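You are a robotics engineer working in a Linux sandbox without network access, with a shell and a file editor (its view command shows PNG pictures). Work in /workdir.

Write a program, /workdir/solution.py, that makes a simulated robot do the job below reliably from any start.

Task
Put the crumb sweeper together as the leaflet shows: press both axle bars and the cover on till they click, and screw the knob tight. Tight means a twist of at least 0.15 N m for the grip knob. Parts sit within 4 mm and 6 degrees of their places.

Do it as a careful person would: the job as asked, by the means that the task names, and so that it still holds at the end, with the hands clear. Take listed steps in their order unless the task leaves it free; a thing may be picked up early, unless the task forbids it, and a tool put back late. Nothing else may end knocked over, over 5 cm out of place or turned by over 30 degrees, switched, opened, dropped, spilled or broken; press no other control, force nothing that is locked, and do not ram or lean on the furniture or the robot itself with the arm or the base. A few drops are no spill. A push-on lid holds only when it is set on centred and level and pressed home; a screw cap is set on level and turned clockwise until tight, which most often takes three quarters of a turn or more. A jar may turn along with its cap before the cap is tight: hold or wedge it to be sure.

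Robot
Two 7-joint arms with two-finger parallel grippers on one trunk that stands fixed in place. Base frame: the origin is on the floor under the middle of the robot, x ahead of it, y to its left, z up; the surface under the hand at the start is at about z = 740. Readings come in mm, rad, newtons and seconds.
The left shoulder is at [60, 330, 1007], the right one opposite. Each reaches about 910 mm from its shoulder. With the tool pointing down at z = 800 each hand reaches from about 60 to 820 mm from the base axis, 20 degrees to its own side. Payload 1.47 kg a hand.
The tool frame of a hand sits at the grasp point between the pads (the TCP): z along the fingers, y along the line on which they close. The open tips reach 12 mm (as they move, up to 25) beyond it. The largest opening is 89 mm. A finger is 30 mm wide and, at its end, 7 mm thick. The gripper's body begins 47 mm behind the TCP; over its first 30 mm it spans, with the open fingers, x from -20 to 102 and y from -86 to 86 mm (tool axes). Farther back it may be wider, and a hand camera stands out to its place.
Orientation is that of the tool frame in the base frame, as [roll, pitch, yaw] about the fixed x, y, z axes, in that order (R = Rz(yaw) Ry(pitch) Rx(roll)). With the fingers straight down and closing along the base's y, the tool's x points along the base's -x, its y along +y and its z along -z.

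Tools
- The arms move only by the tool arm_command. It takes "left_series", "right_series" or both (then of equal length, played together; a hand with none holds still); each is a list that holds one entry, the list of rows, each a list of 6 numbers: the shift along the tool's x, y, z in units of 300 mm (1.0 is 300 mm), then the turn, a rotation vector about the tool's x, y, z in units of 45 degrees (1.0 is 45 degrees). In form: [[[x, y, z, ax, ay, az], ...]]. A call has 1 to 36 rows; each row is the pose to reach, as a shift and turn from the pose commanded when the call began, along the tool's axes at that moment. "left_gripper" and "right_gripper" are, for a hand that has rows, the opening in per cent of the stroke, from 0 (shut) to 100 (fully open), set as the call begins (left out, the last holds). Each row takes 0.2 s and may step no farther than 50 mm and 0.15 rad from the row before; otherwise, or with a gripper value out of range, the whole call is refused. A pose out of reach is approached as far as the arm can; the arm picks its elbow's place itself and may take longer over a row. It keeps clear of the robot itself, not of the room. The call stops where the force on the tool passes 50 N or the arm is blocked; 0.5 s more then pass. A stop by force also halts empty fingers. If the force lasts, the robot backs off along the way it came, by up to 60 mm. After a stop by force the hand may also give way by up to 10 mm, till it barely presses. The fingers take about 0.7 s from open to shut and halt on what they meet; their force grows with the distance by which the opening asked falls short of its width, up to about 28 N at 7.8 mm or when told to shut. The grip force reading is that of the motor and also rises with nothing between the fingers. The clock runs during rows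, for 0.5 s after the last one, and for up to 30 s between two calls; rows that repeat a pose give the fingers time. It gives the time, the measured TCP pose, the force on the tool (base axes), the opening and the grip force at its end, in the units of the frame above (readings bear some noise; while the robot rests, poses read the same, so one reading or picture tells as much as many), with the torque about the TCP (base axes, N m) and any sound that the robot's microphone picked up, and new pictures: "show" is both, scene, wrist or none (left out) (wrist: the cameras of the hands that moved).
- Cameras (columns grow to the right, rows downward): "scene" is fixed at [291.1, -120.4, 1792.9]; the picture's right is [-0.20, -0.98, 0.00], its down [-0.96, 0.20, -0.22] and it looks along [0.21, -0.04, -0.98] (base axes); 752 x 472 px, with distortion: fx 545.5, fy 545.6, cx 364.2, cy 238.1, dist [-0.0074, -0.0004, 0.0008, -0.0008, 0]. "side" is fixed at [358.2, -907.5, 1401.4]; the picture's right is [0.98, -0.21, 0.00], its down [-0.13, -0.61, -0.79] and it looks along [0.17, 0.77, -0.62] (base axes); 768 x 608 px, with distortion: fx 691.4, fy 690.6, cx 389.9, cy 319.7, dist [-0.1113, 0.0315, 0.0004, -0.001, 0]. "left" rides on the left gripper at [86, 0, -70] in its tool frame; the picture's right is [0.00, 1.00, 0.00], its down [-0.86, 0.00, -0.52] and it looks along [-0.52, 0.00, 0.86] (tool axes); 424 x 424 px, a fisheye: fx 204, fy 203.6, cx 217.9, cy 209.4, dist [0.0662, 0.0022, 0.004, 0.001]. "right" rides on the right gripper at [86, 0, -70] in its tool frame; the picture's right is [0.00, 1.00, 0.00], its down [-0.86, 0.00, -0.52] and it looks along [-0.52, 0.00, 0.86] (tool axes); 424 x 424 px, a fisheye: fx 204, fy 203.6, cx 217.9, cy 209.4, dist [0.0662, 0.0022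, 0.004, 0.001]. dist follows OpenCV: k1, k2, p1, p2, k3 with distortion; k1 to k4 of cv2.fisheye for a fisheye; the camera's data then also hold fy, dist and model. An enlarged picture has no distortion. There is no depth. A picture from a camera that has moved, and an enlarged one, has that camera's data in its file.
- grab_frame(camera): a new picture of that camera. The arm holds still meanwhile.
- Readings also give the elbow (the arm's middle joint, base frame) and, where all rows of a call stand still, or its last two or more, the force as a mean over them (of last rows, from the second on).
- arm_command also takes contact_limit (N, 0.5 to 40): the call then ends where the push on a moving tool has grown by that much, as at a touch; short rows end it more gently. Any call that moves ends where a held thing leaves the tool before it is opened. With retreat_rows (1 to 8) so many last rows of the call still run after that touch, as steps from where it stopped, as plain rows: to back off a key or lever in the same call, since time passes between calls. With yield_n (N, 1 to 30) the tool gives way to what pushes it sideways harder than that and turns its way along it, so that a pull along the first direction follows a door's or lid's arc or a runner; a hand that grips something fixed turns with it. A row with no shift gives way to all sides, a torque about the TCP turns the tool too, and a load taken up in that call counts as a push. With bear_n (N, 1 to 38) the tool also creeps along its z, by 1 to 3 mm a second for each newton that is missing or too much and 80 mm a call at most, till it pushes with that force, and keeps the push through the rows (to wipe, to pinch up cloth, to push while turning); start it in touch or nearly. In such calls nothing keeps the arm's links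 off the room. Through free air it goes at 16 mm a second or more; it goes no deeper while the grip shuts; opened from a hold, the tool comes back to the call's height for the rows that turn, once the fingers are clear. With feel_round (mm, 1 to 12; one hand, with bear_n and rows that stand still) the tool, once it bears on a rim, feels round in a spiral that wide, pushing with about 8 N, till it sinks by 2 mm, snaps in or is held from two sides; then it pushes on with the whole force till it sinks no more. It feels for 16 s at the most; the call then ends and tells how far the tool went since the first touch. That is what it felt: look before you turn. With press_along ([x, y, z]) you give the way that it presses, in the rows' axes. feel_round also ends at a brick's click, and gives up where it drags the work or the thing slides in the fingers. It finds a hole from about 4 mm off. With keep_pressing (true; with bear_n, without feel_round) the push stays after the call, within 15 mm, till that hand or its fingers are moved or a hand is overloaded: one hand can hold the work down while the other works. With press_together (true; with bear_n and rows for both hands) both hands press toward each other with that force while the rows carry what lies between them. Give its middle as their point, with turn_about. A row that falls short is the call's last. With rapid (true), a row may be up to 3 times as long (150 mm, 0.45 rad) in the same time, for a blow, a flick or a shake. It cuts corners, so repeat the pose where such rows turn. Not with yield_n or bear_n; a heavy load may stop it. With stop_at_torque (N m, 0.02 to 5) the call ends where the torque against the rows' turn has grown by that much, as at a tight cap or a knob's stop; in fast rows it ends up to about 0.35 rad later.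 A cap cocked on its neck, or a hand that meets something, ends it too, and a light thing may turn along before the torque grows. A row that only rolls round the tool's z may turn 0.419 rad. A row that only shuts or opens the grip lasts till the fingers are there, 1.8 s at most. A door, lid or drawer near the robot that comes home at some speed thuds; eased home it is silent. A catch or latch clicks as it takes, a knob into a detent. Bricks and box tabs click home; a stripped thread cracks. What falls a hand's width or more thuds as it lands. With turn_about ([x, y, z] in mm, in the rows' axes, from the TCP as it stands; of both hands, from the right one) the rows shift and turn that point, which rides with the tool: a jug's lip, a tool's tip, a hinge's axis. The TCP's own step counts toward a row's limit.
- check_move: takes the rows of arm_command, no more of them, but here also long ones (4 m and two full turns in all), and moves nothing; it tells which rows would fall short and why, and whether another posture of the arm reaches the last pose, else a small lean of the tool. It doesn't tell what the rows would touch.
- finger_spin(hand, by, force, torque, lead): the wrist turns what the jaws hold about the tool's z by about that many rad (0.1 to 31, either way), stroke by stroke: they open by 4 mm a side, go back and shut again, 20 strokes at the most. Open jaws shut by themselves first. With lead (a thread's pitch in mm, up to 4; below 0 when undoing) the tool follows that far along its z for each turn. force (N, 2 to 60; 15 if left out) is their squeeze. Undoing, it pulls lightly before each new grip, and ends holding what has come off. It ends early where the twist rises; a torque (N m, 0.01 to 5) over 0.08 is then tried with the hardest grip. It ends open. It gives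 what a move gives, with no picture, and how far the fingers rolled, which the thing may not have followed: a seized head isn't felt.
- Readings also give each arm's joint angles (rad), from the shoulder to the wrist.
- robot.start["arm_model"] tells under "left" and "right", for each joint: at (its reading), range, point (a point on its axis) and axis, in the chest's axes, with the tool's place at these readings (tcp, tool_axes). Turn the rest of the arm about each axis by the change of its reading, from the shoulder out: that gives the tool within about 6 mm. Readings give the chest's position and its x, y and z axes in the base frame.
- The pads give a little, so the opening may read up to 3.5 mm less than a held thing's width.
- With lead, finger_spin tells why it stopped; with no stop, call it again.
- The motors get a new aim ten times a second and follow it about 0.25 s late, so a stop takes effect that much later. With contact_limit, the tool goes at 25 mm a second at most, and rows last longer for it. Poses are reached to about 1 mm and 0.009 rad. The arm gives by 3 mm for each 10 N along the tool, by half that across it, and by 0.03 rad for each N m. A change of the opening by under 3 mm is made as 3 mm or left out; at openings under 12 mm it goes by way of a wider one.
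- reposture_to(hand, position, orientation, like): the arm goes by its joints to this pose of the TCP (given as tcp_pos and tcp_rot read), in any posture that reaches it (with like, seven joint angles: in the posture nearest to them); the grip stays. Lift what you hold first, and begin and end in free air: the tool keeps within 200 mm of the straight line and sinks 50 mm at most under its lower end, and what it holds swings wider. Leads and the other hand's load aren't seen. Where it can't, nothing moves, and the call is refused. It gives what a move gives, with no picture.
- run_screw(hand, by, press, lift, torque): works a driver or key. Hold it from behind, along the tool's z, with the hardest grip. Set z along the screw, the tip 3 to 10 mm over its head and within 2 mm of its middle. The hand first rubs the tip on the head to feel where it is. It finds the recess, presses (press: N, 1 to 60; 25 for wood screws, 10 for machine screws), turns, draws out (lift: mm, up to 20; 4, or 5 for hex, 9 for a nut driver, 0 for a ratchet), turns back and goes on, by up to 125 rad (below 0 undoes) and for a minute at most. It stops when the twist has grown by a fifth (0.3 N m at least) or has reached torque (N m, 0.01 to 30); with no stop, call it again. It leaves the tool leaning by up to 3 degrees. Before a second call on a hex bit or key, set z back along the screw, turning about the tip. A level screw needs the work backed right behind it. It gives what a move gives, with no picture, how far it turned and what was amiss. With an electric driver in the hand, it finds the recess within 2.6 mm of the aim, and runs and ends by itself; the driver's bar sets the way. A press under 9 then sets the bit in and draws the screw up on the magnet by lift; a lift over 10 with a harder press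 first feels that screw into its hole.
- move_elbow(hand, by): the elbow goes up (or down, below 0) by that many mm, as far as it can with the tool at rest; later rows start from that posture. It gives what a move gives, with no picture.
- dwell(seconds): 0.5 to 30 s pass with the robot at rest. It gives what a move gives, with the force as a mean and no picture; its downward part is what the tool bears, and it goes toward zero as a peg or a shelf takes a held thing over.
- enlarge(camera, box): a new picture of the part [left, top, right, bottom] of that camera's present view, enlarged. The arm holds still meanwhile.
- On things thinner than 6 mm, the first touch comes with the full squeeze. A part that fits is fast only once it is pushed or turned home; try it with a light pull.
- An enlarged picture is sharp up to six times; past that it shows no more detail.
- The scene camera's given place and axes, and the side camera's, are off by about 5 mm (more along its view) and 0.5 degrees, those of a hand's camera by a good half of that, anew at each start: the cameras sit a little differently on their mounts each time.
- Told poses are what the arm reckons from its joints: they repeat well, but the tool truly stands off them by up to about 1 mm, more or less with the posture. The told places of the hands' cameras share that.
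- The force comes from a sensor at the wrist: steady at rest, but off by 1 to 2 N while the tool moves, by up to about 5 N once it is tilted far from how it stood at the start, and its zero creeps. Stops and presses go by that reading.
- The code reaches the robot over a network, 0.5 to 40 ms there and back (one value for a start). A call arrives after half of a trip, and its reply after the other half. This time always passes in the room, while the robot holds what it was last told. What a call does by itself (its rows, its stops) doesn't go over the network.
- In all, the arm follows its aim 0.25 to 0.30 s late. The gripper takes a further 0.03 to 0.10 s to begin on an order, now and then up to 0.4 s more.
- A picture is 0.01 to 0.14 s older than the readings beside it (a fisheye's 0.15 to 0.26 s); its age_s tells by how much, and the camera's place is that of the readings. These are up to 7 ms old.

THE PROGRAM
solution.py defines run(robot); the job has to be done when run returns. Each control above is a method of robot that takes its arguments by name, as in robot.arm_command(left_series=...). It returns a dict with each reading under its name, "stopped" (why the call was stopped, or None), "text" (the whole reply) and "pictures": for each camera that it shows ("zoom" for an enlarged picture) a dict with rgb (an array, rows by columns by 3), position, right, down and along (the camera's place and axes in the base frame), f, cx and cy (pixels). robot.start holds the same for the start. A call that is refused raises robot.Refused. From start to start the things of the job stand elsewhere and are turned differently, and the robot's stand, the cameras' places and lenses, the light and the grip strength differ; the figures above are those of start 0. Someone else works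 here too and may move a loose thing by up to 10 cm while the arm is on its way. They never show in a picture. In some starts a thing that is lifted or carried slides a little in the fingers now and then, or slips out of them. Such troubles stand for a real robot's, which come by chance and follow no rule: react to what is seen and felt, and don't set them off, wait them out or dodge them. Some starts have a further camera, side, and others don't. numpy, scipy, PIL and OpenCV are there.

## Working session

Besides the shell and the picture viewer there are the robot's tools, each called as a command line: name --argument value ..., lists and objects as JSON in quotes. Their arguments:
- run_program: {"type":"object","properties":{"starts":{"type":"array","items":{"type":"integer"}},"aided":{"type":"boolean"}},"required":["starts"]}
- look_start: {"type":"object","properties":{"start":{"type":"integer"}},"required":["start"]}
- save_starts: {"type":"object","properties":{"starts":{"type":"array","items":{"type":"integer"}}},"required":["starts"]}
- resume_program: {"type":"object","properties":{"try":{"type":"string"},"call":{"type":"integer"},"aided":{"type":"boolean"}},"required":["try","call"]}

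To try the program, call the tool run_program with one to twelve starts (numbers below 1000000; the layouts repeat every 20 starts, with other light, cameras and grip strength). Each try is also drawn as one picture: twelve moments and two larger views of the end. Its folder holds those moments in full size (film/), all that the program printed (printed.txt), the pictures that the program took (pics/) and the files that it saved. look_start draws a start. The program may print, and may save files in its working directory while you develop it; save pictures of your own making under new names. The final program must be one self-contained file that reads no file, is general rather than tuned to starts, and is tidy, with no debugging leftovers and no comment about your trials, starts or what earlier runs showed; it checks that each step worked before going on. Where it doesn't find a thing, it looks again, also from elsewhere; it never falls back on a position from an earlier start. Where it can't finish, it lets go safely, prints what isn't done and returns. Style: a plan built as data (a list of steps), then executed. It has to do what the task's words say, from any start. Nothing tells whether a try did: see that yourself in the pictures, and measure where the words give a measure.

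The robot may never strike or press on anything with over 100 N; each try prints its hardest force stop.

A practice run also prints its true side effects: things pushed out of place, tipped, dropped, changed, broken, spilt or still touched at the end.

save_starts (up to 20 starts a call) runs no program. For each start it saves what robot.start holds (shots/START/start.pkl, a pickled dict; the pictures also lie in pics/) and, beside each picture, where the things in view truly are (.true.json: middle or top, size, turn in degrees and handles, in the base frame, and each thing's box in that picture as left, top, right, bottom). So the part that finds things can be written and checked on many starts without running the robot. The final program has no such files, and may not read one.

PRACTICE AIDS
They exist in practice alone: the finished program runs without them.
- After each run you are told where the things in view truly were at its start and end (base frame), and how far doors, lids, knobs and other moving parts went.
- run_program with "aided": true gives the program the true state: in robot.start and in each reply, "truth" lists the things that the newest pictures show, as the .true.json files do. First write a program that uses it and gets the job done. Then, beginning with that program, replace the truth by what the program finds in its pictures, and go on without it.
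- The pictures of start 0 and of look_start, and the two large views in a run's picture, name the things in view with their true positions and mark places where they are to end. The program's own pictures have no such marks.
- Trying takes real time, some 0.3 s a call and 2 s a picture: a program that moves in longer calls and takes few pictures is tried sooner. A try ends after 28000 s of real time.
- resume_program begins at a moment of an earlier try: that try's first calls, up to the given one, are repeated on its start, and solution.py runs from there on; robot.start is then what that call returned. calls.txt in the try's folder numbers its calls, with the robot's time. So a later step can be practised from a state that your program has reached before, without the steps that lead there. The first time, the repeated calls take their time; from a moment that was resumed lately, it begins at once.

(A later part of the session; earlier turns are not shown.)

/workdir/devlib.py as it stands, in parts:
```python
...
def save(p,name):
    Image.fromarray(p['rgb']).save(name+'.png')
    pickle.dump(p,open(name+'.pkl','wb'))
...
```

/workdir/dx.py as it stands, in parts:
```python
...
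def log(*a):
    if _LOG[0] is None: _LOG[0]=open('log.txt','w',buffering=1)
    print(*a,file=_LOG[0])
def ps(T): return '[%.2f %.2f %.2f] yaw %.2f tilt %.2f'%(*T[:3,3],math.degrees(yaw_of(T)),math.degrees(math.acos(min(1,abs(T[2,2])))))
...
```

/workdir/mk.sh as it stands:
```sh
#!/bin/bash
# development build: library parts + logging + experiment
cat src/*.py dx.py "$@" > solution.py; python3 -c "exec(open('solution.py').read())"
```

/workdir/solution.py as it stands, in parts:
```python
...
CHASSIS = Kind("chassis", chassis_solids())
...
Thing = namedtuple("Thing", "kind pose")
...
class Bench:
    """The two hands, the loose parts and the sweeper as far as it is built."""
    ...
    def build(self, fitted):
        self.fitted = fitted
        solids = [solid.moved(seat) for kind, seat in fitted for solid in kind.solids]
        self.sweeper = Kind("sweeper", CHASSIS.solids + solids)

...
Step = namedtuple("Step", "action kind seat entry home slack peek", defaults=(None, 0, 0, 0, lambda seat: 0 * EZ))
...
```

View /workdir/runs/036_start219/film.png

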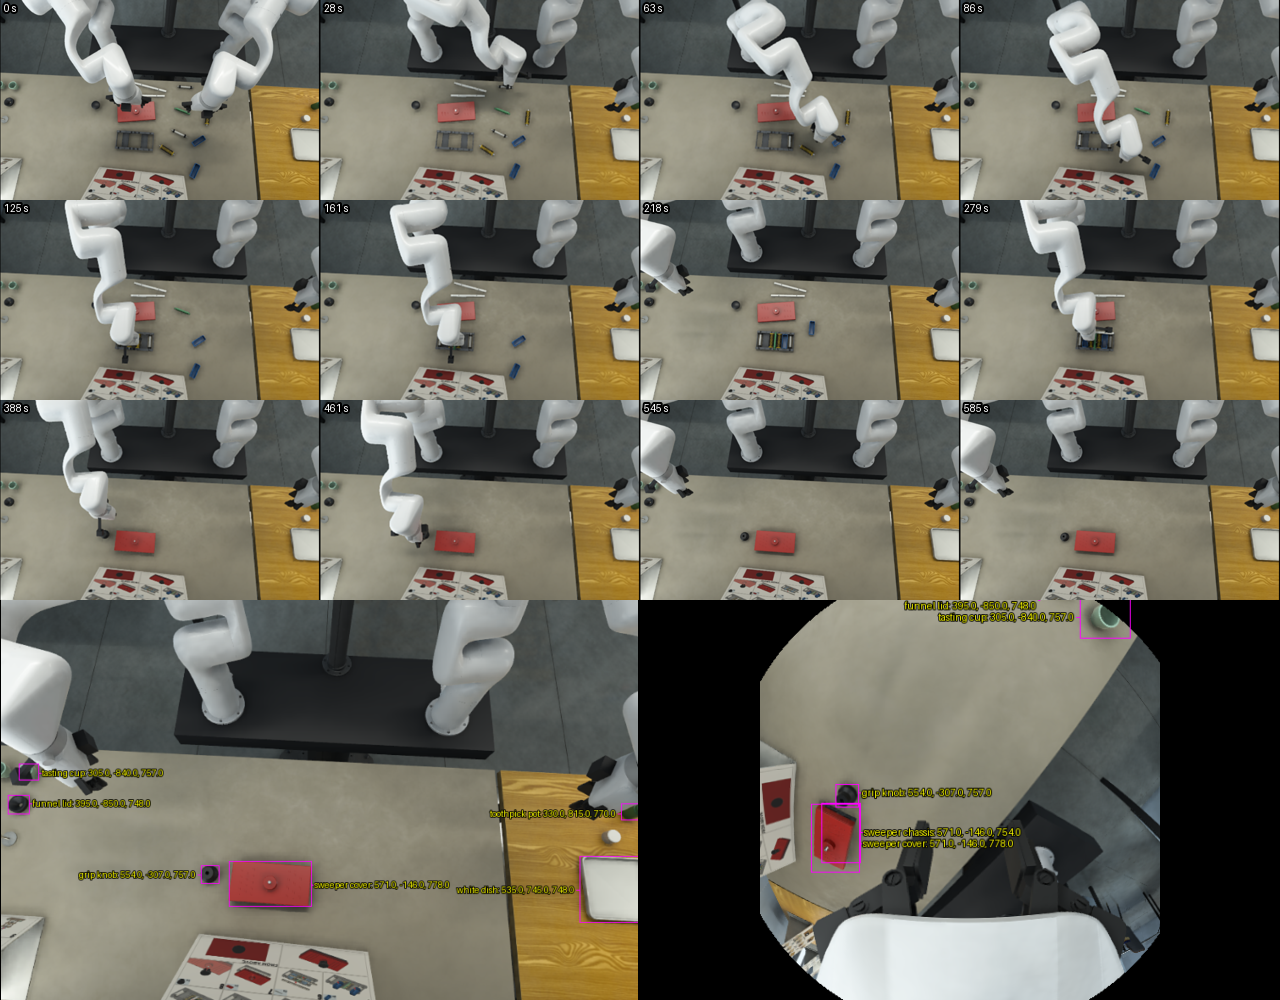

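View /workdir/runs/036_start200/film.png

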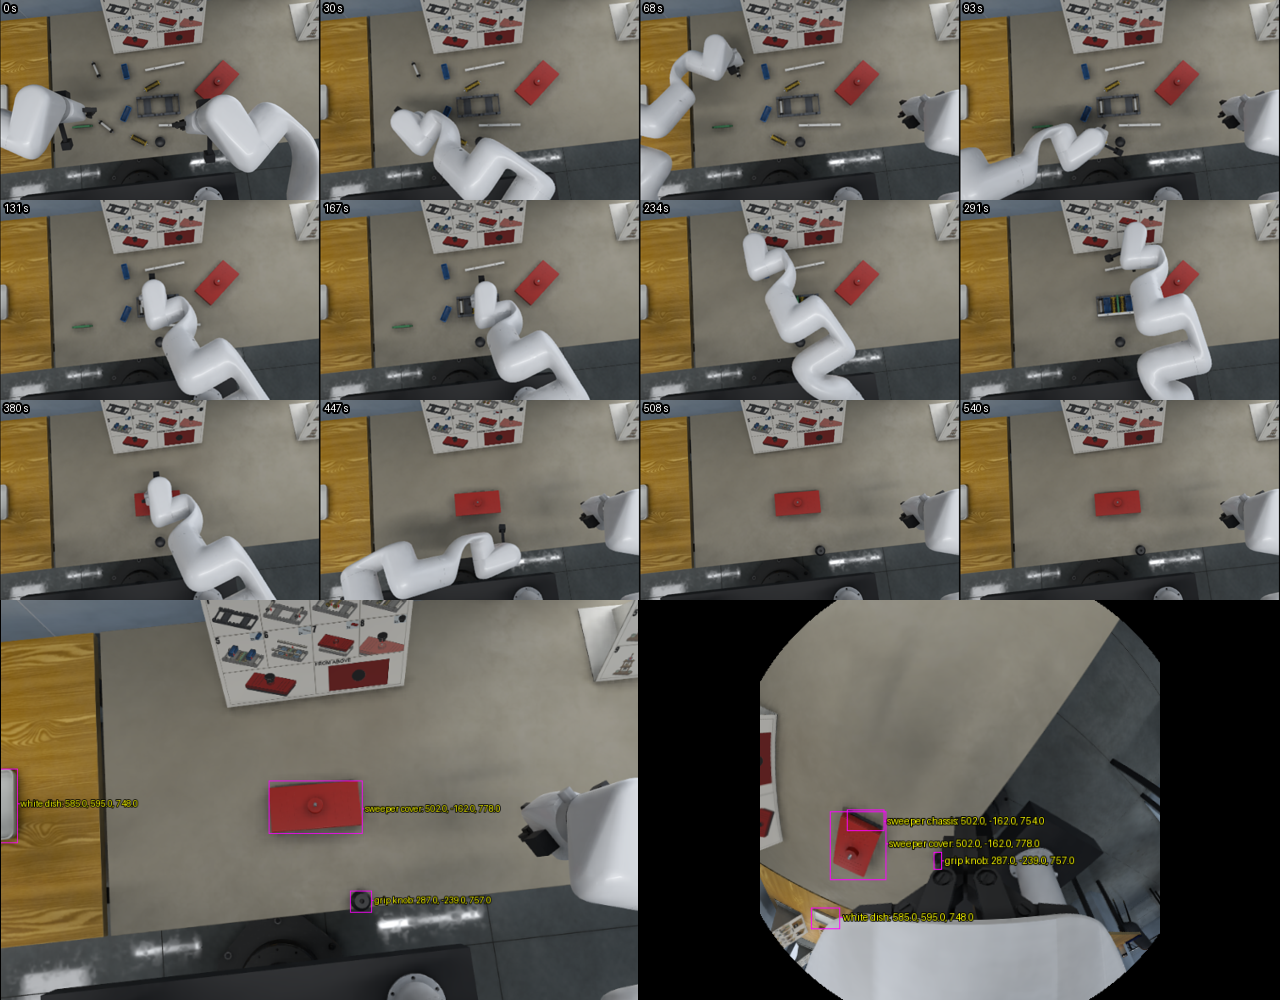

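```bash
cd /workdir; cat src/h_strays.py; ls runs/036_start219/pics | grep png | tail -42 | tr '\n' ' '; echo; ls runs/036_start200/pics | grep png | tail -42 | tr '\n' ' '
```

```text
# ---------------------------------------------------------------- a part that has been dropped

Guess = namedtuple("Guess", "score support thing")
SCORE = operator.attrgetter("score")
ANYHOW = np.array([3, 3, 3, 0.15, 0.15, 0.15])
# A part that has rolled over is turned back by its ends: their span, and how far in the fingers may go.
ENDS = {COMB.name: (70, 0), PAN.name: (70, 6), KNOB.name: (43.5, 6)}


def measure_neighbours(bench, hand, view, spot, radius):
    """Correct the poses of what lies round a spot, which the fixed cameras give only roughly."""
    if bench.sweeper.gap(bench.chassis, spot[:3, 3]) < radius:
        measure_sweeper(bench, hand, view, [], 20)
    for number, thing in enumerate(bench.loose):
        if thing.kind.gap(thing.pose, spot[:3, 3]) < radius:
            fit = fit_on_table(hand, view, *thing, 12, bench.bodies_near(thing.pose, but=thing))
            if fit.support > 0.6:
                bench.loose[number] = Thing(thing.kind, levelled(fit.pose))


def look_round(bench, kind, spot):
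    """Views of a spot from both sides; none if no hand gets there."""
    options, views = [], []
    for hand, turn, lean in itertools.product(bench.hands, kind.turns(), (0, 0.45)):
        over = leaning(hand, spot[:3, 3], lean) @ spot @ turn @ FINGERS_DOWN
        poses = [over @ flat(-40, 60 * side, -120) for side in SIDES]
        options.append((sum(bench.strain(hand, T) for T in poses) + 400 * lean, hand, poses))
    cost, hand, poses = min(options, key=lambda option: option[0])
    for T in poses if cost < math.inf else []:
        approach(bench, hand, T, 40)
        views.append(hand.look(calibrate=True))
        if kind is not COVER:
            measure_neighbours(bench, hand, views[-1], spot, max(70, kind.high[0] + 30))
    return views


def triangulate(kind, views, patches):
    """The rough pose in space of something that shows as these patches in two views."""
    rays = [unit(patch[:3, 3] - view.eye) for view, patch in zip(views, patches)]
    depths = np.linalg.lstsq(np.c_[rays[0], -rays[1]], views[1].eye - views[0].eye, rcond=None)[0]
    middle = np.mean([view.eye + depth * ray for view, depth, ray in zip(views, depths, rays)], 0)
    along = unit(np.cross(*[np.cross(ray, patch[:3, 0]) for ray, patch in zip(rays, patches)]))
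    x, y, z = along if kind.period and abs(along[2]) < 0.6 else patches[0][:3, 0]
    return flat(*middle, math.atan2(y, x)) @ pose(turn=(0, -math.asin(z), 0))


def room_round(bench, kind, P):
    return bench.clearance(kind.outline(P))


def size_up(bench, kind, views, spot):
    """Which way up the part at a spot lies, and where exactly; None if the views show no such part."""
    others, span = bench.bodies_near(spot), (max(14, 0.6 * kind.high[0]), max(14, 0.4 * kind.high[1]), 0, 0, 0, 0.3)
    ways = [(kind, np.eye(4))] + list(itertools.product(ROLLED_OVER.get(kind, []), kind.turns()))

    def distance(patch):
        return norm((patch - spot)[:2, 3])

    def fitted(lying, T, sigma):
        T, fits = search(views[0], lying.solids, T, span, others), []
        for view in views * 3:
            fits.append(refine(view, lying.solids, T, sigma, others))
            T = fits[-1].pose
        score = sum(fit.count * (2 * fit.support - 1) + 100 * view.likeness(lying, T, others)
                    for view, fit in zip(views, fits[-2:]))
        rarity = 200 * (1 - T[2, 2]) + 60 * (lying.roll == math.pi)
        return Guess(score - rarity, (fits[-1].support + fits[-2].support) / 2, Thing(lying, T))

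    def on_table(T):
        return [fitted(lying, flat(*T[:2, 3], bench.active.table_z + lying.rest, yaw_of(T)) @ turn, LEVEL)
                for lying, turn in ways]

    patches = [min(PlanView(view).patches(kind, others, 4), key=distance, default=None) for view in views]
    patches = [patch for patch in patches if patch is not None and distance(patch) < 60]
    guesses = on_table((patches or [spot])[0])
    if len(patches) == 2:
        rough = triangulate(kind, views, patches)
        free = max((fitted(lying, rough @ turn @ pose(-lying.middle), ANYHOW) for lying, turn in ways), key=SCORE)
        if room_round(bench, *free.thing) > 3:
            guesses += on_table(flat(*carry(free.thing.pose, free.thing.kind.middle), yaw_of(rough)))
        else:
            guesses.append(free)
    best = max(guesses, key=SCORE)
    return best.thing if best.support > 0.5 else None


def find_stray(bench, kind):
    """Look closely at each spot on the table that may be the missing part, until one is."""
    for plan in bench.overviews():
        patches = plan.patches(kind, [(thing.kind.solids, thing.pose) for thing in bench.things()], 10)
        spots = [patch for patch in patches if bench.overhang([patch[:3, 3]]) < EDGE_MARGIN + 30]
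        for spot in spots or plan.find(kind, bench.open_table()):
            views = look_round(bench, kind, spot)
            thing = views and size_up(bench, kind, views, spot)
            if thing:
                return thing
    return None


def roomiest_grasp(bench, thing):
    """The grasp on a part as it lies at which the fingers get deepest, and by how much they fall short."""
    kind, P = thing
    others, options = bench.bodies_near(P, but=thing), []
    feelers = [(x, y, 0) for x in np.linspace(-15, 15, 7) for y in (2, 7, 12)] + [(x, 18.5, -11.8) for x in (-8, 0, 8)]
    feelers = np.vstack([(np.array(feelers) + (0, kind.width / 2, tip_reach(kind.width))) * (1, s, 1) for s in SIDES])
    slides = [0] if kind is COVER else np.linspace(-1, 1, 7) * max(0, kind.high[0] - 35)
    for hand, yaw, slide, lean in itertools.product(bench.hands, (0, math.pi), slides, (0, 0.3)):
        T = grasp_pose(hand, kind, P @ flat(slide, 0, 0, yaw), lean)
        points = carry(T, feelers)
        short = max(0, (heights(others, points) + 1 - points[:, 2]).max())
        T = raised(T, short)
        cost = bench.strain(hand, T) + 30 * short + 4 * max(0, 50 - headroom(T)) + abs(slide) + 400 * lean
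        options.append((cost + 40 * (hand is not bench.active), hand, T, short))
    cost, *best = min(options, key=lambda option: option[0])
    if cost == math.inf:
        raise Setback(f"the {kind.name} is out of reach")
    return best


def take_up(bench, hand, thing, T):
    approach(bench, hand, raised(T, 50), thing.kind.width + 8)
    hand.go(raised(T, thing.kind.high[2] - thing.kind.tips[2, 3] + 12), rest=0)
    grasp(hand, *thing, T)


def move_neighbour(bench, stray):
    """Set the nearest loose part aside from one that is hemmed in; tells whether there was one."""
    gaps = [thing.kind.gap(thing.pose, stray.kind.outline(stray.pose)).min() for thing in bench.loose]
    if min(gaps, default=math.inf) > 35:
        return False
    neighbour = bench.loose[np.argmin(gaps)]
    bench.loose.append(stray)
    try:
        hand, T, _ = roomiest_grasp(bench, neighbour)
        take_up(bench, hand, neighbour, T)
        bench.forget(neighbour)
        bench.loose.append(set_aside(bench, hand))
    finally:
        bench.forget(stray)
    return True


def push_clear(bench, kind, P, all_the_way):
    """Push a hemmed-in part along its length toward where it has room; tells whether there was a way."""
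    options, blade = [], np.array([(x, y, 0) for x in np.linspace(-16, 16, 5) for y in (-14, 0, 14)])
    for hand, turn, yaw, aside, way in itertools.product(bench.hands, (0, math.pi), (QUARTER, -QUARTER),
                                                         (0, -10, 10, -13, 13), range(30, 151, 30)):
        U = levelled(P) @ flat(0, 0, 0, turn)
        path = [flat(*carry(U, np.array([x - kind.high[0] - 18, aside, 0]))[:2], hand.table_z + 3 + tip_reach(0),
                     yaw_of(U) + yaw) @ FINGERS_DOWN for x in np.linspace(0, way + 11, 8)]
        ahead = carry(U, np.outer(np.linspace(0, way, 12) + kind.high[0], EX))
        swept = np.vstack([ahead, *[carry(T, blade) for T in path]])
        if bench.clearance(swept) > 1 and bench.overhang(ahead[-1:]) < 20:
            room = bench.clearance(carry(U @ flat(way, 0, 0), blade)) + 14 - kind.width / 2
            cost = bench.strain(hand, path[0]) + bench.strain(hand, path[-1]) + abs(aside)
            if room > 20 or not all_the_way:
                options.append((cost + (way if all_the_way else -way), hand, path))
    cost, hand, path = min(options, key=lambda option: option[0], default=(math.inf, None, None))
    if cost == math.inf:
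        return False
    shove(bench, hand, path[0], path[-1])
    return True


def righting(lying):
    """How a part that has rolled over is gripped, and how it is then turned back.
    The hand leans far over to grip its ends; a bar is gripped as ever and tipped out of the fingers."""
    if lying.name not in ENDS:
        return lying, pose(turn=(-0.85, 0, 0))
    span, depth = ENDS[lying.name]
    tips = pose((0, depth, 0), (1.08, 0, 0)) @ flat(0, 0, 0, QUARTER)
    return Kind(lying.name, lying.solids, span, tips, lying.rest, lying.period), pose(turn=(-1.47, 0, 0))


def stand_up(bench, hand, kind):
    """Lay the held part down where the hand can swing round it, and turn it back a quarter at a time."""
    stages = [righting(hand.held.kind)]
    if hand.held.kind.roll in (0, math.pi):
        stages.append(righting(ROLLED_OVER[kind][0]))
    outline = (HAND_CORNERS[:, None] + HAND_CORNERS).reshape(-1, 3) / 2

    def awkwardness(P):
        gripped, back = stages[0]
        poses = [U @ inverse(gripped.grip()) for U in (P, P @ back)]
        corners = np.vstack([carry(T, outline) for T in poses])
        room = bench.clearance(corners[corners[:, 2] < TABLE_Z + 55])
        # The hand has to lean across the line of the forearm, or the wrist would pass through straight.
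        ahead = bearing(hand.side, P @ FINGERS_DOWN)
        askew = 600 * abs(wrap(yaw_of(P) - ahead, math.pi)) + 200 * abs(ahead)
        return sum(bench.strain(hand, T) for T in poses) + 40 * max(0, 35 - room) + askew

    def ways(P):
        return [P @ turn for turn in stages[0][0].turns()]

    P = min(ways(set_aside(bench, hand, lambda P: min(map(awkwardness, ways(P)))).pose), key=awkwardness)
    for gripped, back in stages:
        pick(bench, hand, gripped, P)
        P = hand.held.origin
        set_down(hand, raised(P @ back, hand.table_z - underside(gripped, P @ back)))


def recover(bench, kind):
    """Bring a missing part to stand free and upright on the table; tells whether it now does."""
    for _ in range(8):
        thing = find_stray(bench, kind)
        if thing is None:
            break
        room, upright = room_round(bench, *thing), thing.kind is kind and kind is not bench.overturned
        if upright and room > 20:
            bench.loose.append(thing)
            return True
        hand, T, short = roomiest_grasp(bench, thing)
        if short > 3 and underside(*thing) < TABLE_Z + 4:
            if push_clear(bench, *thing, True) or move_neighbour(bench, thing) or push_clear(bench, *thing, False):
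                continue
        take_up(bench, hand, thing, T)
        if upright or room <= 3:
            set_aside(bench, hand)
        else:
            bench.overturned = None
            stand_up(bench, hand, kind)
    return False
177_right.png 179_right.png 186_right.png 189_right.png 196_right.png 199_right.png 201_right.png 207_right.png 211_right.png 218_right.png 229_right.png 231_right.png 238_right.png 241_right.png 248_right.png 259_right.png 261_right.png 268_right.png 271_right.png 278_right.png 289_right.png 291_right.png 300_scene.png 301_side.png 303_right.png 305_right.png 314_scene.png 315_side.png 317_right.png 319_right.png 328_scene.png 329_side.png 331_right.png 333_right.png 342_scene.png 343_side.png 345_right.png 347_right.png 356_scene.png 357_side.png 359_right.png 361_right.png 
193_right.png 195_right.png 197_right.png 204_right.png 207_right.png 215_right.png 226_right.png 228_right.png 237_scene.png 238_side.png 240_right.png 242_right.png 244_right.png 247_right.png 253_right.png 256_right.png 264_right.png 274_right.png 277_right.png 280_right.png 282_right.png 288_right.png 292_right.png 299_right.png 310_right.png 312_right.png 323_scene.png 324_side.png 326_left.png 328_left.png 337_scene.png 338_side.png 340_left.png 342_left.png 351_scene.png 352_side.png 354_left.png 356_left.png 365_scene.png 366_side.png 368_left.png 370_left.png 
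```

```bash
cd /workdir; python3 -c "
from PIL import Image
L=[('219',n,'right') for n in (291,303,305,319)]+[('200',292,'right'),('200',299,'right'),('200',312,'right'),('200',328,'left')]
W=Image.new('RGB',(424*4,424*2))
for i,(s,n,c) in enumerate(L): W.paste(Image.open(f'runs/036_start{s}/pics/{n}_{c}.png').convert('RGB'),((i%4)*424,(i//4)*424))
W.save('mk1.png')
"; sed -n '/^class Kind/,/^def shaded/p' solution.py; sed -n '/^def fetch/,/^NUDGES/p' solution.py; sed -n '/^def free_hand/,/^def run/p' solution.py; sed -n '/^def set_down/,/^def shove/p' solution.py
```

```text
class Kind:
    """A kind of part. It is gripped across `width` with the finger tips at the pose `tips`;
    `rest` is its origin's height over the table, `period` the turn after which it looks the same.
    A part that has rolled over about its long axis is a kind of its own."""

    def __init__(self, name, solids, width=0, tips=None, rest=0.0, period=math.pi, roll=0.0):
        self.name, self.solids, self.width, self.tips = name, solids, width, tips
        self.rest, self.period, self.roll = rest, period, roll
        corners = np.vstack([solid.corners for solid in solids])
        self.low, self.high = corners.min(0), corners.max(0)
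        self.middle = (self.low + self.high) / 2

    def rolled(self, angle, period=2 * math.pi):
        """The same part lying on the table after a roll that takes its top toward -y."""
        turn = pose(turn=(angle, 0, 0))
        askew = Kind(self.name, [solid.moved(turn) for solid in self.solids])
        half, shift = askew.high - askew.middle, pose(-askew.middle)
        return Kind(self.name, [solid.moved(shift) for solid in askew.solids], 2 * half[1], flat(0, 0, -2),
                    half[2], period, angle)

    def turns(self):
        return [flat(0, 0, 0, yaw) for yaw in np.arange(0, 6.2, self.period or QUARTER / 2)]

    def grip(self):
        """The part's pose in the tool's axes when it is held as meant."""
        return inverse(self.tips @ FINGERS_DOWN @ flat(0, 0, -tip_reach(self.width)))

    def gap(self, T, points):
        """Distance of these points from the part's outline on the table."""
        local = np.abs(carry(inverse(levelled(T)), points)[..., :2])
        return np.linalg.norm(np.maximum(local - self.high[:2], 0), axis=-1)

    def outline(self, T):
        steps = np.linspace(-1, 1, 7)
        return carry(T, np.array([(x, y, 0) for x in steps for y in steps]) * self.high)


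CHASSIS = Kind("chassis", chassis_solids())
AXLE = Kind("wheel axle", spindle_solids("white", 5, "black", 27, 9, 1), 10, flat(0, 0, -4.5), rest=9)
ROLLER = Kind("brush roller", spindle_solids("bristle", 11.5, "yellow", 31.7, 11.9, 0.65), 23.5, flat(0, 0, -4.5),
              rest=12)
COMB = Kind("comb", [box("green", (-34.9, 34.9), (-4, 4), (0, 22.8)), box("green", (-31, 31), (-4.6, 4.6), (1.5, 14.5))]
            + [box("green", (s * 34.9, s * 44.7), (-4, 4), (5.3, 13.4)) for s in SIDES], 8, flat(0, 0, 15))
PAN = Kind("crumb pan", [rounded("blue", [(0, 33.2, 12.1, 2.5), (1.2, 34.3, 13.25, 3.7), (23.5, 35, 13.5, 3.7),
                                          (24, 34.6, 13, 3.2)]),
                         rounded("navy", [(23, 33.2, 11.75, 2), (24.05, 33.2, 11.75, 2)])], 27, flat(0, 0, 16.5))
BAR = Kind("axle bar", [box("white", (-93, 93), (-5, 5), (0, 10))]
           + [turned("black", [(9, 2.6), (10.05, 2.6)], at=(s * 49, 0, 0), sides=12) for s in SIDES],
           10, flat(-21, 0, 4))
COVER = Kind("cover", [box("red", (-99.4, 99.4), (-49.35, 49.35), (0, 17.4)),
                       turned("red", [(17.4, 16.1), (31.5, 16.1), (32.5, 15.1)]),
                       turned("steel", [(32.5, 4), (43.2, 4), (44, 3.2)], sides=14)], 33, flat(0, 0, 20, QUARTER))
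KNOB = Kind("grip knob", [turned("black", [(0, 14.1), (10, 14.1)]),
                          turned("black", [(10, 13), (18.6, 20.3), (23, 21.9), (31.2, 21.9), (32.7, 19.4), (35, 10)])],
            43.5, flat(0, 0, 17), period=0)
ROLLED_OVER = {COMB: [COMB.rolled(QUARTER), COMB.rolled(math.pi, math.pi)],
               PAN: [PAN.rolled(QUARTER), PAN.rolled(math.pi)],
               BAR: [BAR.rolled(QUARTER, math.pi)], KNOB: [KNOB.rolled(angle) for angle in (1.65, 1.25, math.pi)]}


# ---------------------------------------------------------------- pictures and model fitting

Edges = namedtuple("Edges", "points across contrast")
Fit = namedtuple("Fit", "pose support count points targets across weights")


def shaded(paint, normal):
def fetch(bench, kind, seat):
    """Get a part of this kind into a hand that can take it to its seat."""
    for _ in range(3):
        reach_seat(bench, kind, seat)
        if bench.missing(kind) and not recover(bench, kind):
            bench.survey([CHASSIS, kind])
        things = [thing for thing in bench.loose if thing.kind is kind]
        if bench.chassis is None or not things:
            raise Setback(f"the {CHASSIS.name if things else kind.name} is not to be seen")
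        hand, thing, P, lean, direct = choose_grasp(bench, things, seat)
        bench.forget(thing)
        pick(bench, hand, kind, P, lean)
        if direct:
            return hand
        taker = min(bench.hands, key=lambda other: seat_strain(bench, other, kind, seat))
        bench.loose.append(set_aside(bench, hand, lambda P: min(
            bench.strain(taker, grasp_pose(taker, kind, P @ turn)) for turn in kind.turns())))
    raise Setback(f"no hand gets the {kind.name} to its place")


# ---------------------------------------------------------------- putting a part in its place

BETWEEN_RAILS = (AXLE, ROLLER, COMB, PAN)
NUDGES = [(0, 0), (0, 1), (0, -1), (1, 0), (-1, 0), (0, 0)]
def free_hand(bench):
    """Get the working hand empty and clear of the table."""
    hand = bench.active
    if hand is not None:
        hand.rise(30)
        if hand.held:
            set_aside(bench, hand)


def withdraw(bench):
    """Take both arms away; a part that cannot be taken to a bare place is put down where it is."""
    hand = bench.active
    with contextlib.suppress(Setback, bench.robot.Refused):
        if hand is not None and hand.held:
            free_hand(bench)
    with contextlib.suppress(Setback, bench.robot.Refused):
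        if hand is not None and hand.held:
            hand.lower(headroom(hand.aim) - 6)
            release(hand)
        bench.use(None)


def run(robot):
def set_down(hand, P):
    """Put the held part down by touch at P."""
    convey(hand, raised(P @ inverse(hand.held.grip), 25))
    hand.lower(min(50, headroom(hand.aim) - 6))
    check_hold(hand)
    release(hand)


def set_aside(bench, hand, next_grasp=lambda P: 0):
    """Put the held part down on a bare piece of table, else where it came from; returns it."""
    kind, grip, _, P = hand.held
    if bench.chassis is not None:
        P = bench.free_spot(kind, lambda P: bench.strain(hand, P @ inverse(grip)) + next_grasp(P))
    set_down(hand, P)
    return Thing(kind, P)


def shove(bench, hand, start, end):
```

View /workdir/mk1.png

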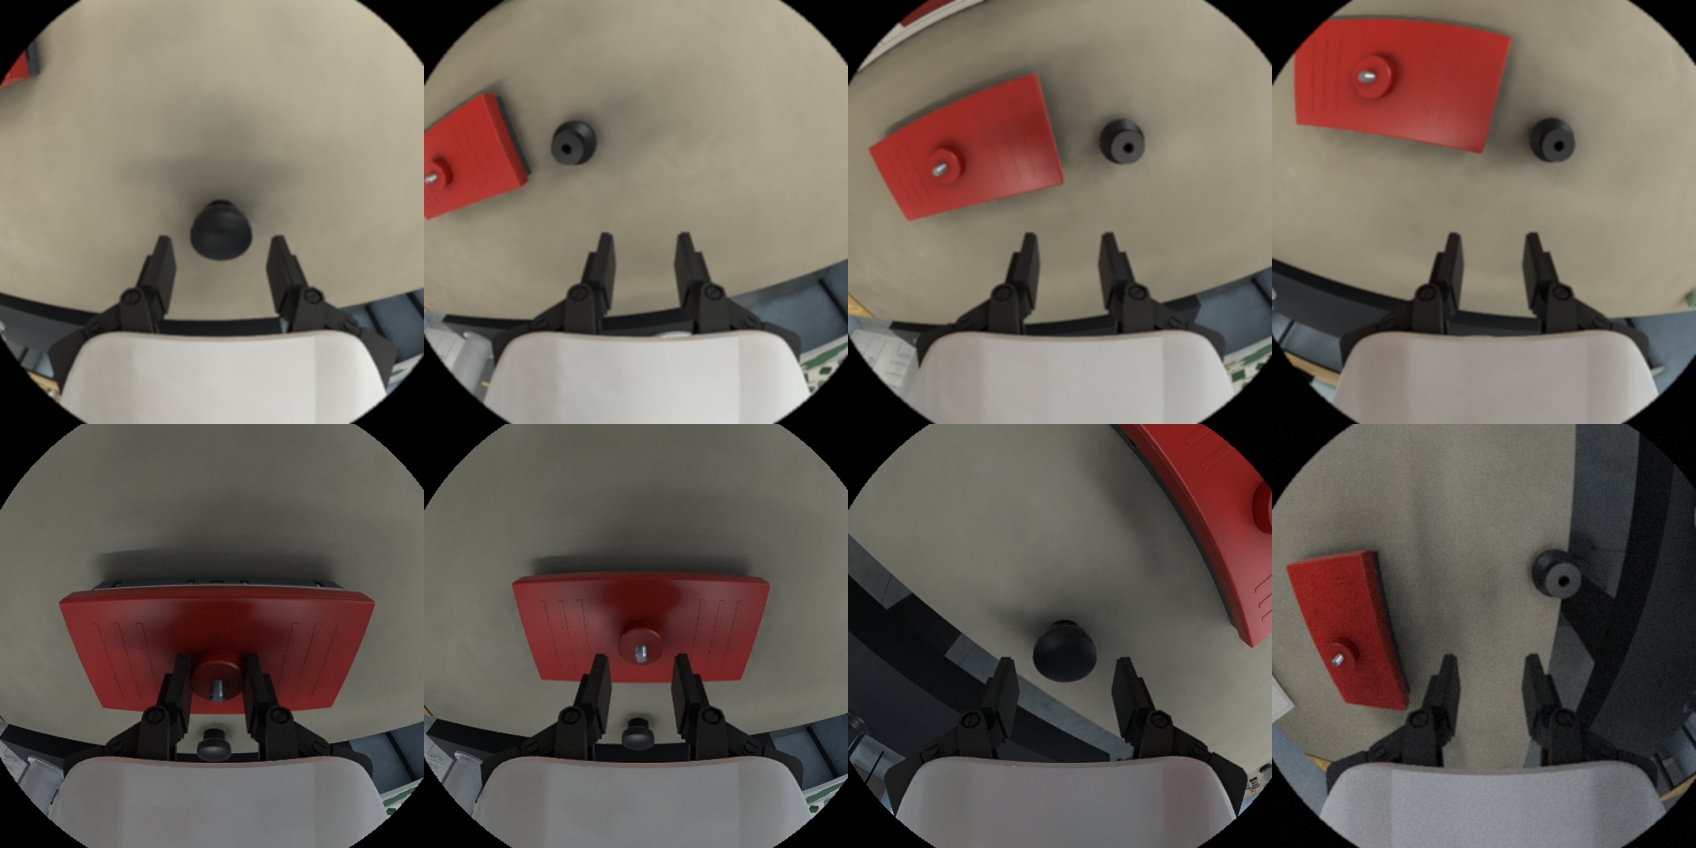

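```bash
cd /workdir; sed -n '/^def finger_solids/,/^class Kind/p' solution.py; sed -n '/^def headroom/,/^def seat_poses/p' solution.py; sed -n '/^def underside/,/^def set_down/p' solution.py; sed -n '/^def approach/,/^def grasp(/p' solution.py; sed -n 253,275p runs/036_start219/calls.txt | tr '\n' ';'; echo; sed -n 272,292p runs/036_start200/calls.txt | tr '\n' ';'; tail -n +60 dx.py
```

```text
def finger_solids(opening, paint="black"):
    """The two fingers in the tool's axes; what lies farther back only hides things."""
    def blade(half, end, r):
        arc = [(half - r + r * math.cos(a), end - r + r * math.sin(a)) for a in np.arange(4) * math.pi / 6]
        return [(half, end - 40)] + arc + [(-x, z) for x, z in arc[::-1]] + [(-half, end - 40)]

    tip, y = tip_reach(opening), opening / 2
    solids = []
    for s in SIDES:
        solids += [slab(paint, blade(14.6, tip - 1.5, 3.2), (s * y, s * (y + 2))),
                   slab(paint, blade(15.6, tip, 4.1), (s * (y + 2), s * (y + 6.9))),
                   box(paint, (-7.7, 7.7), (s * (y + 6.9), s * (y + 13.85)), (tip - 45, tip - 11.8)),
                   box("unknown", (-22, 22), (s * (y - 1), s * (y + 45)), (-70, tip - 38))]
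    return solids + [box("unknown", (-30, 35), (-90, 90), (-200, -47))]


def tip_reach(opening):
    """How far the finger tips stand beyond the TCP."""
    return float(np.interp(opening, [0, 16, 30, 40, 50, 70, 80, 89], [25, 25.2, 24.9, 24, 22.7, 18.7, 15.6, 12.3]))


class Kind:
def headroom(T):
    """How far the hand, all but its fingers, stays over the table at this pose."""
    return carry(T, HAND_CORNERS[HAND_CORNERS[:, 2] < 0])[:, 2].min() - TABLE_Z


class Bench:
    """The two hands, the loose parts and the sweeper as far as it is built."""

    def __init__(self, robot, parts):
        self.robot = robot
        self.hands = [Hand(robot, side) for side in SHOULDERS]
        self.active = None
        self.parts = parts
        self.loose, self.fitted = [], []
        self.chassis, self.sweeper = None, CHASSIS
        self.table, self.leaflet = None, None
        self.overturned = None

    def use(self, hand):
        """Only one arm is over the table at a time."""
        for other in self.hands:
            if other is not hand:
                other.park()
        self.active = hand

    def build(self, fitted):
        self.fitted = fitted
        solids = [solid.moved(seat) for kind, seat in fitted for solid in kind.solids]
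        self.sweeper = Kind("sweeper", CHASSIS.solids + solids)

    def forget(self, thing):
        self.loose = [other for other in self.loose if other is not thing]

    def things(self):
        return self.loose + ([] if self.chassis is None else [Thing(self.sweeper, self.chassis)])

    def bodies_near(self, T, but=None):
        return [(thing.kind.solids, thing.pose) for thing in self.things()
                if thing is not but and thing.kind.gap(thing.pose, T[:3, 3]) < 150]

    def clearance(self, points, but=None):
        gaps = [thing.kind.gap(thing.pose, points).min() for thing in self.things() if thing is not but]
        return min(gaps, default=1e3)

    def overhang(self, points):
        """By how much these points come too near to the table's edge."""
        if self.table is None:
            return 0
        return max(0, EDGE_MARGIN - min(cv2.pointPolygonTest(self.table, (x, y), True) for x, y, _ in points))

    def leaflet_gap(self, points):
        if self.leaflet is None:
            return 1e3
        return min(LEAFLET_LEAN * (z - TABLE_Z) - cv2.pointPolygonTest(self.leaflet, (x, y), True)
                   for x, y, z in points)

    def strain(self, hand, T):
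        """How awkward a pose is for this hand; infinite where it cannot be taken."""
        spare = min(spare_reach(hand.side, U) for U in (T, raised(T, 50)))
        turn, gap = abs(wrist_turn(hand.side, T)), self.leaflet_gap(carry(T, HAND_CORNERS))
        cramped = any(norm(wrist_of(T) - shoulder) < 205 for shoulder in SHOULDERS.values())
        if spare < 5 or turn > 2.5 or gap < 8 or cramped:
            return math.inf
        return max(0, 70 - spare) + 8 * turn ** 2 + 2 * max(0, 40 - gap)

    def free_spot(self, kind, cost):
        """A bare place with room for the fingers round the part; `cost` rates a pose there."""
        best, best_cost = None, math.inf
        for x, y, yaw in itertools.product(range(340, 641, 20), range(-300, 301, 20), np.arange(8) * QUARTER / 2):
            T = flat(x, y, TABLE_Z + kind.rest, yaw)
            outline = kind.outline(T)
            room, overhang = self.clearance(outline), self.overhang(outline)
            crowding = 6 * max(0, 50 - room) + 0.1 * math.hypot(x - 450, y) + 10 * overhang
            total = crowding + cost(T) if room > 12 and overhang < 20 and crowding < best_cost else math.inf
            if total < best_cost:
                best, best_cost = T, total
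        if best is None:
            raise Setback(f"there is no room to put the {kind.name} down")
        return best

    def open_table(self):
        """The places of the plan at which a part that is not yet known may lie."""
        allowed = np.ones(PLAN_POINTS.shape[:2], np.uint8)
        if self.leaflet is not None:
            cv2.fillConvexPoly(allowed, ((self.leaflet - PLAN_POINTS[0, 0, :2]) / PLAN_STEP).astype(np.int32), 0)
        for thing in self.things():
            allowed[thing.kind.gap(thing.pose, PLAN_POINTS) == 0] = 0
        return allowed

    def missing(self, kind):
        if kind is CHASSIS:
            return self.chassis is None
        known = self.loose + self.fitted + [hand.held for hand in self.hands if hand.held]
        return self.parts.count(kind) - sum(thing.kind.name == kind.name for thing in known)

    def spot(self, plan, kinds):
        """Take note of the missing parts of these kinds that a plan view shows."""
        for kind in kinds:
            if kind is CHASSIS and self.chassis is None:
                self.chassis = next(iter(plan.find(self.sweeper, self.open_table())), None)
            elif self.missing(kind) > 0:
                self.loose += [Thing(kind, T) for T in plan.find(kind, self.open_table())[:self.missing(kind)]]

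    def overviews(self):
        """Plan views of the table, one after another: from the fixed cameras, then from the hands'."""
        self.use(None)
        arms = [body for hand in self.hands for body in hand.bulk()]
        pictures = [self.robot.grab_frame(camera=camera)["pictures"][camera]
                    for camera in ("scene", "side") if camera in self.robot.start["pictures"]]
        for picture in pictures:
            plan = PlanView(View(picture, hides=arms))
            if self.table is None:
                self.table = plan.table()
            if self.leaflet is None:
                self.leaflet = plan.leaflet()
            yield plan
        for side, x, y in LOOKOUTS:
            hand = next(hand for hand in self.hands if hand.side == side)
            self.use(hand)
            hand.travel(flat(x, y, 960, math.copysign(QUARTER, SHOULDERS[side][1])) @ FINGERS_DOWN, 960, 40)
            yield PlanView(hand.look(calibrate=True))

    def survey(self, needed):
        """Find everything afresh, and look on from elsewhere while a needed part is missing."""
        self.loose, self.chassis = [], None
        for plan in self.overviews():
            self.spot(plan, [CHASSIS, COVER, BAR, PAN, ROLLER, AXLE, COMB, KNOB])
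            if not any(map(self.missing, needed)):
                return


# ---------------------------------------------------------------- taking a part up

def leaning(hand, point, lean):
    """The tilt about a point that brings the wrist nearer to the shoulder."""
    away = unit((point - SHOULDERS[hand.side]) * (1, 1, 0))
    return pose(point, lean * np.cross(away, EZ)) @ pose(-point)


def grasp_pose(hand, kind, P, lean=0.0):
    """The tool's pose for gripping a part at P."""
    T = leaning(hand, (P @ kind.tips)[:3, 3], lean) @ P @ inverse(kind.grip())
    corners = np.array([(x, s * (kind.width / 2 + 14), tip_reach(kind.width)) for x in (-13, 13) for s in SIDES])
    return raised(T, max(0, hand.table_z + 2 - carry(T, corners)[:, 2].min()))


def seat_poses(bench, kind, seat):
def underside(kind, P):
    return min(carry(P, solid.corners)[:, 2].min() for solid in kind.solids)


def convey(hand, T):
    """Carry the held part, low over the others, to the tool pose T."""
    hanging = hand.pose[2, 3] - underside(hand.held.kind, hand.pose @ hand.held.grip)
    there = hand.travel(T, TABLE_Z + 52 + hanging)
    check_hold(hand)
    if not there:
        raise Setback("the arm did not get where it was sent")


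def release(hand, lift=0.0):
    if lift or hand.force[2] > 2:
        hand.rise(lift)
    hand.grip(max(14, hand.opening + 6))
    hand.held = None
    hand.rise(35, -hand.aim[:3, 2])


def set_down(hand, P):
def approach(bench, hand, T, opening):
    bench.use(hand)
    if not hand.travel(T, TRAVEL_HEIGHT, opening):
        raise Setback("the arm did not get where it was sent")


def narrow_enough(bench, kind, T):
    """The opening with which the fingers go round a part, but not onto its neighbours."""
    tips = np.array([(x, s * (kind.width / 2 + 16), 25) for x in (-16, 0, 16) for s in SIDES])
    return kind.width + (18 if bench.clearance(carry(T, tips)) > 12 and kind.width < 60 else 8)


def grasp(hand, kind, P, T):
253 380.1 s arm_command;254 380.1 s grab_frame;255 380.9 s arm_command;256 382.8 s arm_command;257 384.2 s arm_command;258 385.6 s arm_command;259 387.6 s arm_command;260 388.8 s arm_command;261 391.7 s arm_command;262 391.7 s grab_frame;263 391.8 s grab_frame;264 395.1 s arm_command;265 395.1 s grab_frame;266 397.4 s arm_command;267 397.5 s grab_frame;268 416.1 s arm_command;269 416.9 s arm_command;270 419.2 s arm_command;271 420.6 s arm_command;272 422.4 s arm_command;273 423.7 s arm_command;274 429.1 s arm_command;275 429.1 s grab_frame;
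272 404.3 s grab_frame;273 405.6 s arm_command;274 405.6 s grab_frame;275 406.4 s arm_command;276 408.4 s arm_command;277 409.8 s arm_command;278 411.2 s arm_command;279 412.5 s arm_command;280 413.7 s arm_command;281 418.0 s arm_command;282 419.4 s arm_command;283 423.8 s arm_command;284 423.8 s grab_frame;285 423.9 s grab_frame;286 430.0 s arm_command;287 430.0 s grab_frame;288 432.0 s arm_command;289 432.1 s grab_frame;290 440.1 s arm_command;291 440.9 s arm_command;292 443.3 s arm_command;    c=_b0(s,*a,**k); b=_B[0]
    if s.held and b.chassis is not None:
        P=s.pose@s.held.grip; log('      BEAR',s.held.kind.name,ps(inverse(b.chassis)@P),'contact',carry(inverse(P),c)[:2])
    return c
Hand.bear=_bear
_a0=PlanView.agreement
def _agree(s,*a):
    r=_a0(s,*a); log('      AGREE %.2f'%r); return r
PlanView.agreement=_agree
_run0=run
def run(robot):
    t=time.time(); _run0(_Robot(robot)); log('END real %.0f s'%(time.time()-t))
_NAME={AXLE.name:'wheel',ROLLER.name:'roller',COMB.name:'comb',PAN.name:'pan',BAR.name:'bar',COVER.name:'cover',KNOB.name:'knob'}
_su0=size_up
def size_up(bench,kind,views,rough):
    t=_su0(bench,kind,views,rough); tr=[q for q in getattr(bench.robot,'__dict__',{}).get('truth',[]) if _NAME[kind.name] in q['name']]
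    tr=min(tr,key=lambda q:norm(np.array(q['centre'])-rough[:3,3]),default=None)
    log('STRAY',kind.name,t and ('up' if t.kind is kind else 'rolled%d'%ROLLED_OVER[kind].index(t.kind),ps(t.pose@pose(t.kind.middle)),'room %.0f'%room_round(bench,*t)),'truth',tr and (tr['centre'],tr['tilt']))
    return t
_t0=Hand.travel
def _travel(s,T,*a):
    r=_t0(s,T,*a); off=inverse(T)@s.pose
    if norm(off[:3,3])>3: log('SHORT',norm(off[:3,3]),r)
    return r
Hand.travel=_travel
_pc0=push_clear
def push_clear(*a):
    r=_pc0(*a); log('PUSHED',r); return r
```

```bash
cd /workdir; cat > e8.py <<'E'

# resume with everything but the knob in place
_i1=Bench.__init__
def _init1(s,robot,parts):
    robot.start=dict(robot.start); robot.start['pictures']={'scene':0,'side':0}
    _i1(s,robot,[st.kind for st in FULL if st.action in (lay_in,start_thread)])
    s.build([Thing(st.kind,st.seat) for st in FULL if st.action is lay_in])
    s.active=s.hands[1]
    for h in s.hands: log('hand',h.side,ps(h.pose),h.opening)
Bench.__init__=_init1
FULL=PLAN
PLAN=[Step(find_chassis,CHASSIS)]+FULL[14:]
E
cat > e8b.py <<'E'
ATTEMPTS=2
E
./mk.sh e8.py e8b.py; sed -n '/^def find_chassis/,/^def fetch/p' solution.py
```

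```text
def find_chassis(bench, step=None):
    bench.survey([CHASSIS])
    if bench.chassis is None:
        raise Setback("the chassis is not to be seen")


def reach_seat(bench, kind, seat):
    """Make sure that the sweeper's place is known and that a hand can work at this seat."""
    if bench.chassis is None:
        find_chassis(bench)
    if min(seat_strain(bench, hand, kind, seat) for hand in bench.hands) == math.inf:
        draw_nearer(bench)
        bench.chassis = None
        raise Setback("the sweeper had to be drawn nearer")


def fetch(bench, kind, seat):
```

resume_program --try "036_start219" --call 260

```text
start 219: the program ran to its end; ended at 448 s after 19 calls; force stops 0; side effects: none; picture: runs/037_start219/film.png
truly, at the start (base frame, mm): sweeper chassis middle [564.0, -151.0, 754.0], turned 90.0 degrees; wheel axle middle [256.0, 107.0, 749.0], turned -1.0 degrees; brush roller middle [603.0, 15.0, 752.0], turned -29.0 degrees; crumb pan middle [694.0, 156.0, 752.0], turned 65.0 degrees; wheel axle middle [515.0, 77.0, 749.0], turned 157.0 degrees; brush roller middle [424.0, 225.0, 752.0], turned 83.0 degrees; crumb pan middle [549.0, 176.0, 752.0], turned 34.0 degrees; brush comb middle [395.0, 91.0, 751.0], turned 161.0 degrees; axle bar middle [318.0, -99.0, 745.0], turned -88.0 degrees; axle bar middle [267.0, -90.0, 745.0], turned -103.0 degrees; sweeper cover middle [413.0, -155.0, 762.0], turned 97.0 degrees; grip knob middle [391.0, -372.0, 757.0], turned -2.0 degrees; leaflet middle [808.0, -110.0, 873.0], turned -93.0 degrees
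truly, at the end (base frame, mm): sweeper chassis middle [571.0, -146.0, 754.0], turned 89.0 degrees; wheel axle middle [572.0, -69.0, 749.0], turned -91.0 degrees; brush roller middle [571.0, -127.0, 752.0], turned -91.0 degrees; crumb pan middle [569.0, -195.0, 755.0], turned 89.0 degrees; wheel axle middle [569.0, -224.0, 749.0], turned 89.0 degrees; brush roller middle [570.0, -165.0, 752.0], turned 89.0 degrees; crumb pan middle [572.0, -97.0, 755.0], turned -91.0 degrees; brush comb middle [570.0, -146.0, 758.0], turned 89.0 degrees; axle bar middle [612.0, -147.0, 765.0], turned -91.0 degrees; axle bar middle [530.0, -146.0, 765.0], turned -91.0 degrees; sweeper cover middle [571.0, -146.0, 778.0], turned 89.0 degrees; grip knob middle [543.0, -308.0, 757.0], turned -165.0 degrees; white dish middle [535.0, 745.0, 748.0], turned -90.0 degrees; toothpick pot middle [330.0, 815.0, 770.0], turned -90.0 degrees; tasting cup middle [305.0, -840.0, 757.0], turned -90.0 degrees; funnel lid middle [395.0, -850.0, 748.0], turned -90.0 degrees
set on the grip knob: the grip knob is not where it was
set on the grip knob: the fingers have missed the grip knob
Not done: set on the grip knob, tighten the grip knob
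```

```bash
cd /workdir; cut -c1-260 runs/037_start219/log.txt | grep -v "fit measure_n\|fit fit_on"
```

```text
hand left [379.60 520.10 1000.00] yaw 60.22 tilt 0.03 40.0
hand right [461.60 -282.20 875.70] yaw -1.49 tilt 0.30 0.0
#1 392s travel<park<use r [379.80 -519.70 1000.80] yaw -60.10 tilt 0.12 F [ 0.1  0.4 -0.1] T [-0.06  0.03  0.  ] o 0.0 q7 0.75
#2 pic scene overviews<survey<find_chassis
#3 pic side overviews<survey<find_chassis
SURVEY [559.59 -152.58 739.99] yaw 88.81 tilt 0.00 [('knob', 531, -308)]
== PICK grip knob right lean 0
#4 399s travel<approach<pick r [531.20 -308.60 830.60] yaw 0.29 tilt 0.25 F [0.3 0.4 0.1] T [-0.07  0.05  0.  ] o 61.0 q7 -0.08
#5 pic right look<sight<pick
      fit look [526.65 -310.59 824.66] yaw 0.32 tilt 0.25 sup 0.99 n 148
SETBACK the grip knob is not where it was
#6 401s rise<free_hand<run r [530.90 -309.00 860.70] yaw 0.29 tilt 0.25 F [ 0.   0.3 -0.4] T [-0.04  0.   -0.01] o 61.0 q7 -0.04
#7 404s travel<park<use r [379.80 -519.90 1000.50] yaw -60.39 tilt 0.18 F [ 0.1  0.3 -0.2] T [-0.03  0.02  0.01] o 61.0 q7 0.76
#8 pic scene overviews<find_stray<recover
#9 pic side overviews<find_stray<recover
#10 407s travel<approach<look_round r [472.50 -356.40 870.50] yaw -18.51 tilt 0.09 F [ 0.3  0.6 -0.1] T [-0.08  0.05  0.  ] o 40.0 q7 0.29
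#11 pic right look<look_round<find_stray
      fit measure_sweeper [570.07 -145.25 739.71] yaw 88.97 tilt 0.02 sup 0.95 n 166
#12 409s travel<approach<look_round r [510.30 -242.30 870.10] yaw -18.51 tilt 0.21 F [0.1 0.  0. ] T [0.   0.02 0.  ] o 40.0 q7 0.47
#13 pic right look<look_round<find_stray
      fit measure_sweeper [569.92 -146.42 739.45] yaw 89.15 tilt 0.05 sup 0.93 n 207
STRAY grip knob ('rolled2', '[539.98 -308.05 757.26] yaw -111.32 tilt 0.00', 'room 34') truth None
#14 437s travel<approach<take_up r [539.60 -307.80 828.40] yaw 68.53 tilt 0.12 F [0.2 0.2 0. ] T [-0.03  0.03  0.  ] o 52.2 q7 -1.25
#15 438s take_up<recover<fetch r [539.80 -307.80 810.20] yaw 68.53 tilt 0.12 F [ 0.   0.2 -0.2] T [-0.02  0.01  0.  ] o 52.2 q7 -1.27
#16 440s lower<grasp<take_up r [539.80 -307.80 778.30] yaw 68.53 tilt 0.12 F [-0.1  0.2  0.3] T [-0.01  0.01  0.  ] o 52.2 q7 -1.30
#17 441s grip<grasp<take_up r [542.40 -307.60 784.10] yaw 68.53 tilt 0.39 F [1.4 0.1 8.1] T [-0.02  0.09 -0.01] o 30.0 q7 -1.30
#18 443s grip<grasp<take_up r [542.20 -307.70 784.10] yaw 68.53 tilt 0.39 F [ 0.2  0.1 -0.3] T [ 0.    0.03 -0.01] o 52.2 q7 -1.30
SETBACK the fingers have missed the grip knob
#19 448s travel<park<use r [379.50 -520.40 996.20] yaw -59.93 tilt 0.57 F [0.2 0.6 0. ] T [-0.09  0.03  0.  ] o 52.2 q7 0.68
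SHORT 3.8535697735994865 True
END real 113 s
```

```bash
cd /workdir; cat > e9.py <<'E'

def run(robot):
    print({k:v for k,v in robot.start.items() if k.startswith('right') or k in('stopped','heard')})
    p=robot.grab_frame(camera='right')
    for _ in range(2):
        r=robot.dwell(seconds=0.5); print(r['right_opening'],r['right_tcp_pos'])
E
./mk.sh e9.py
```

```text
(no output)
```

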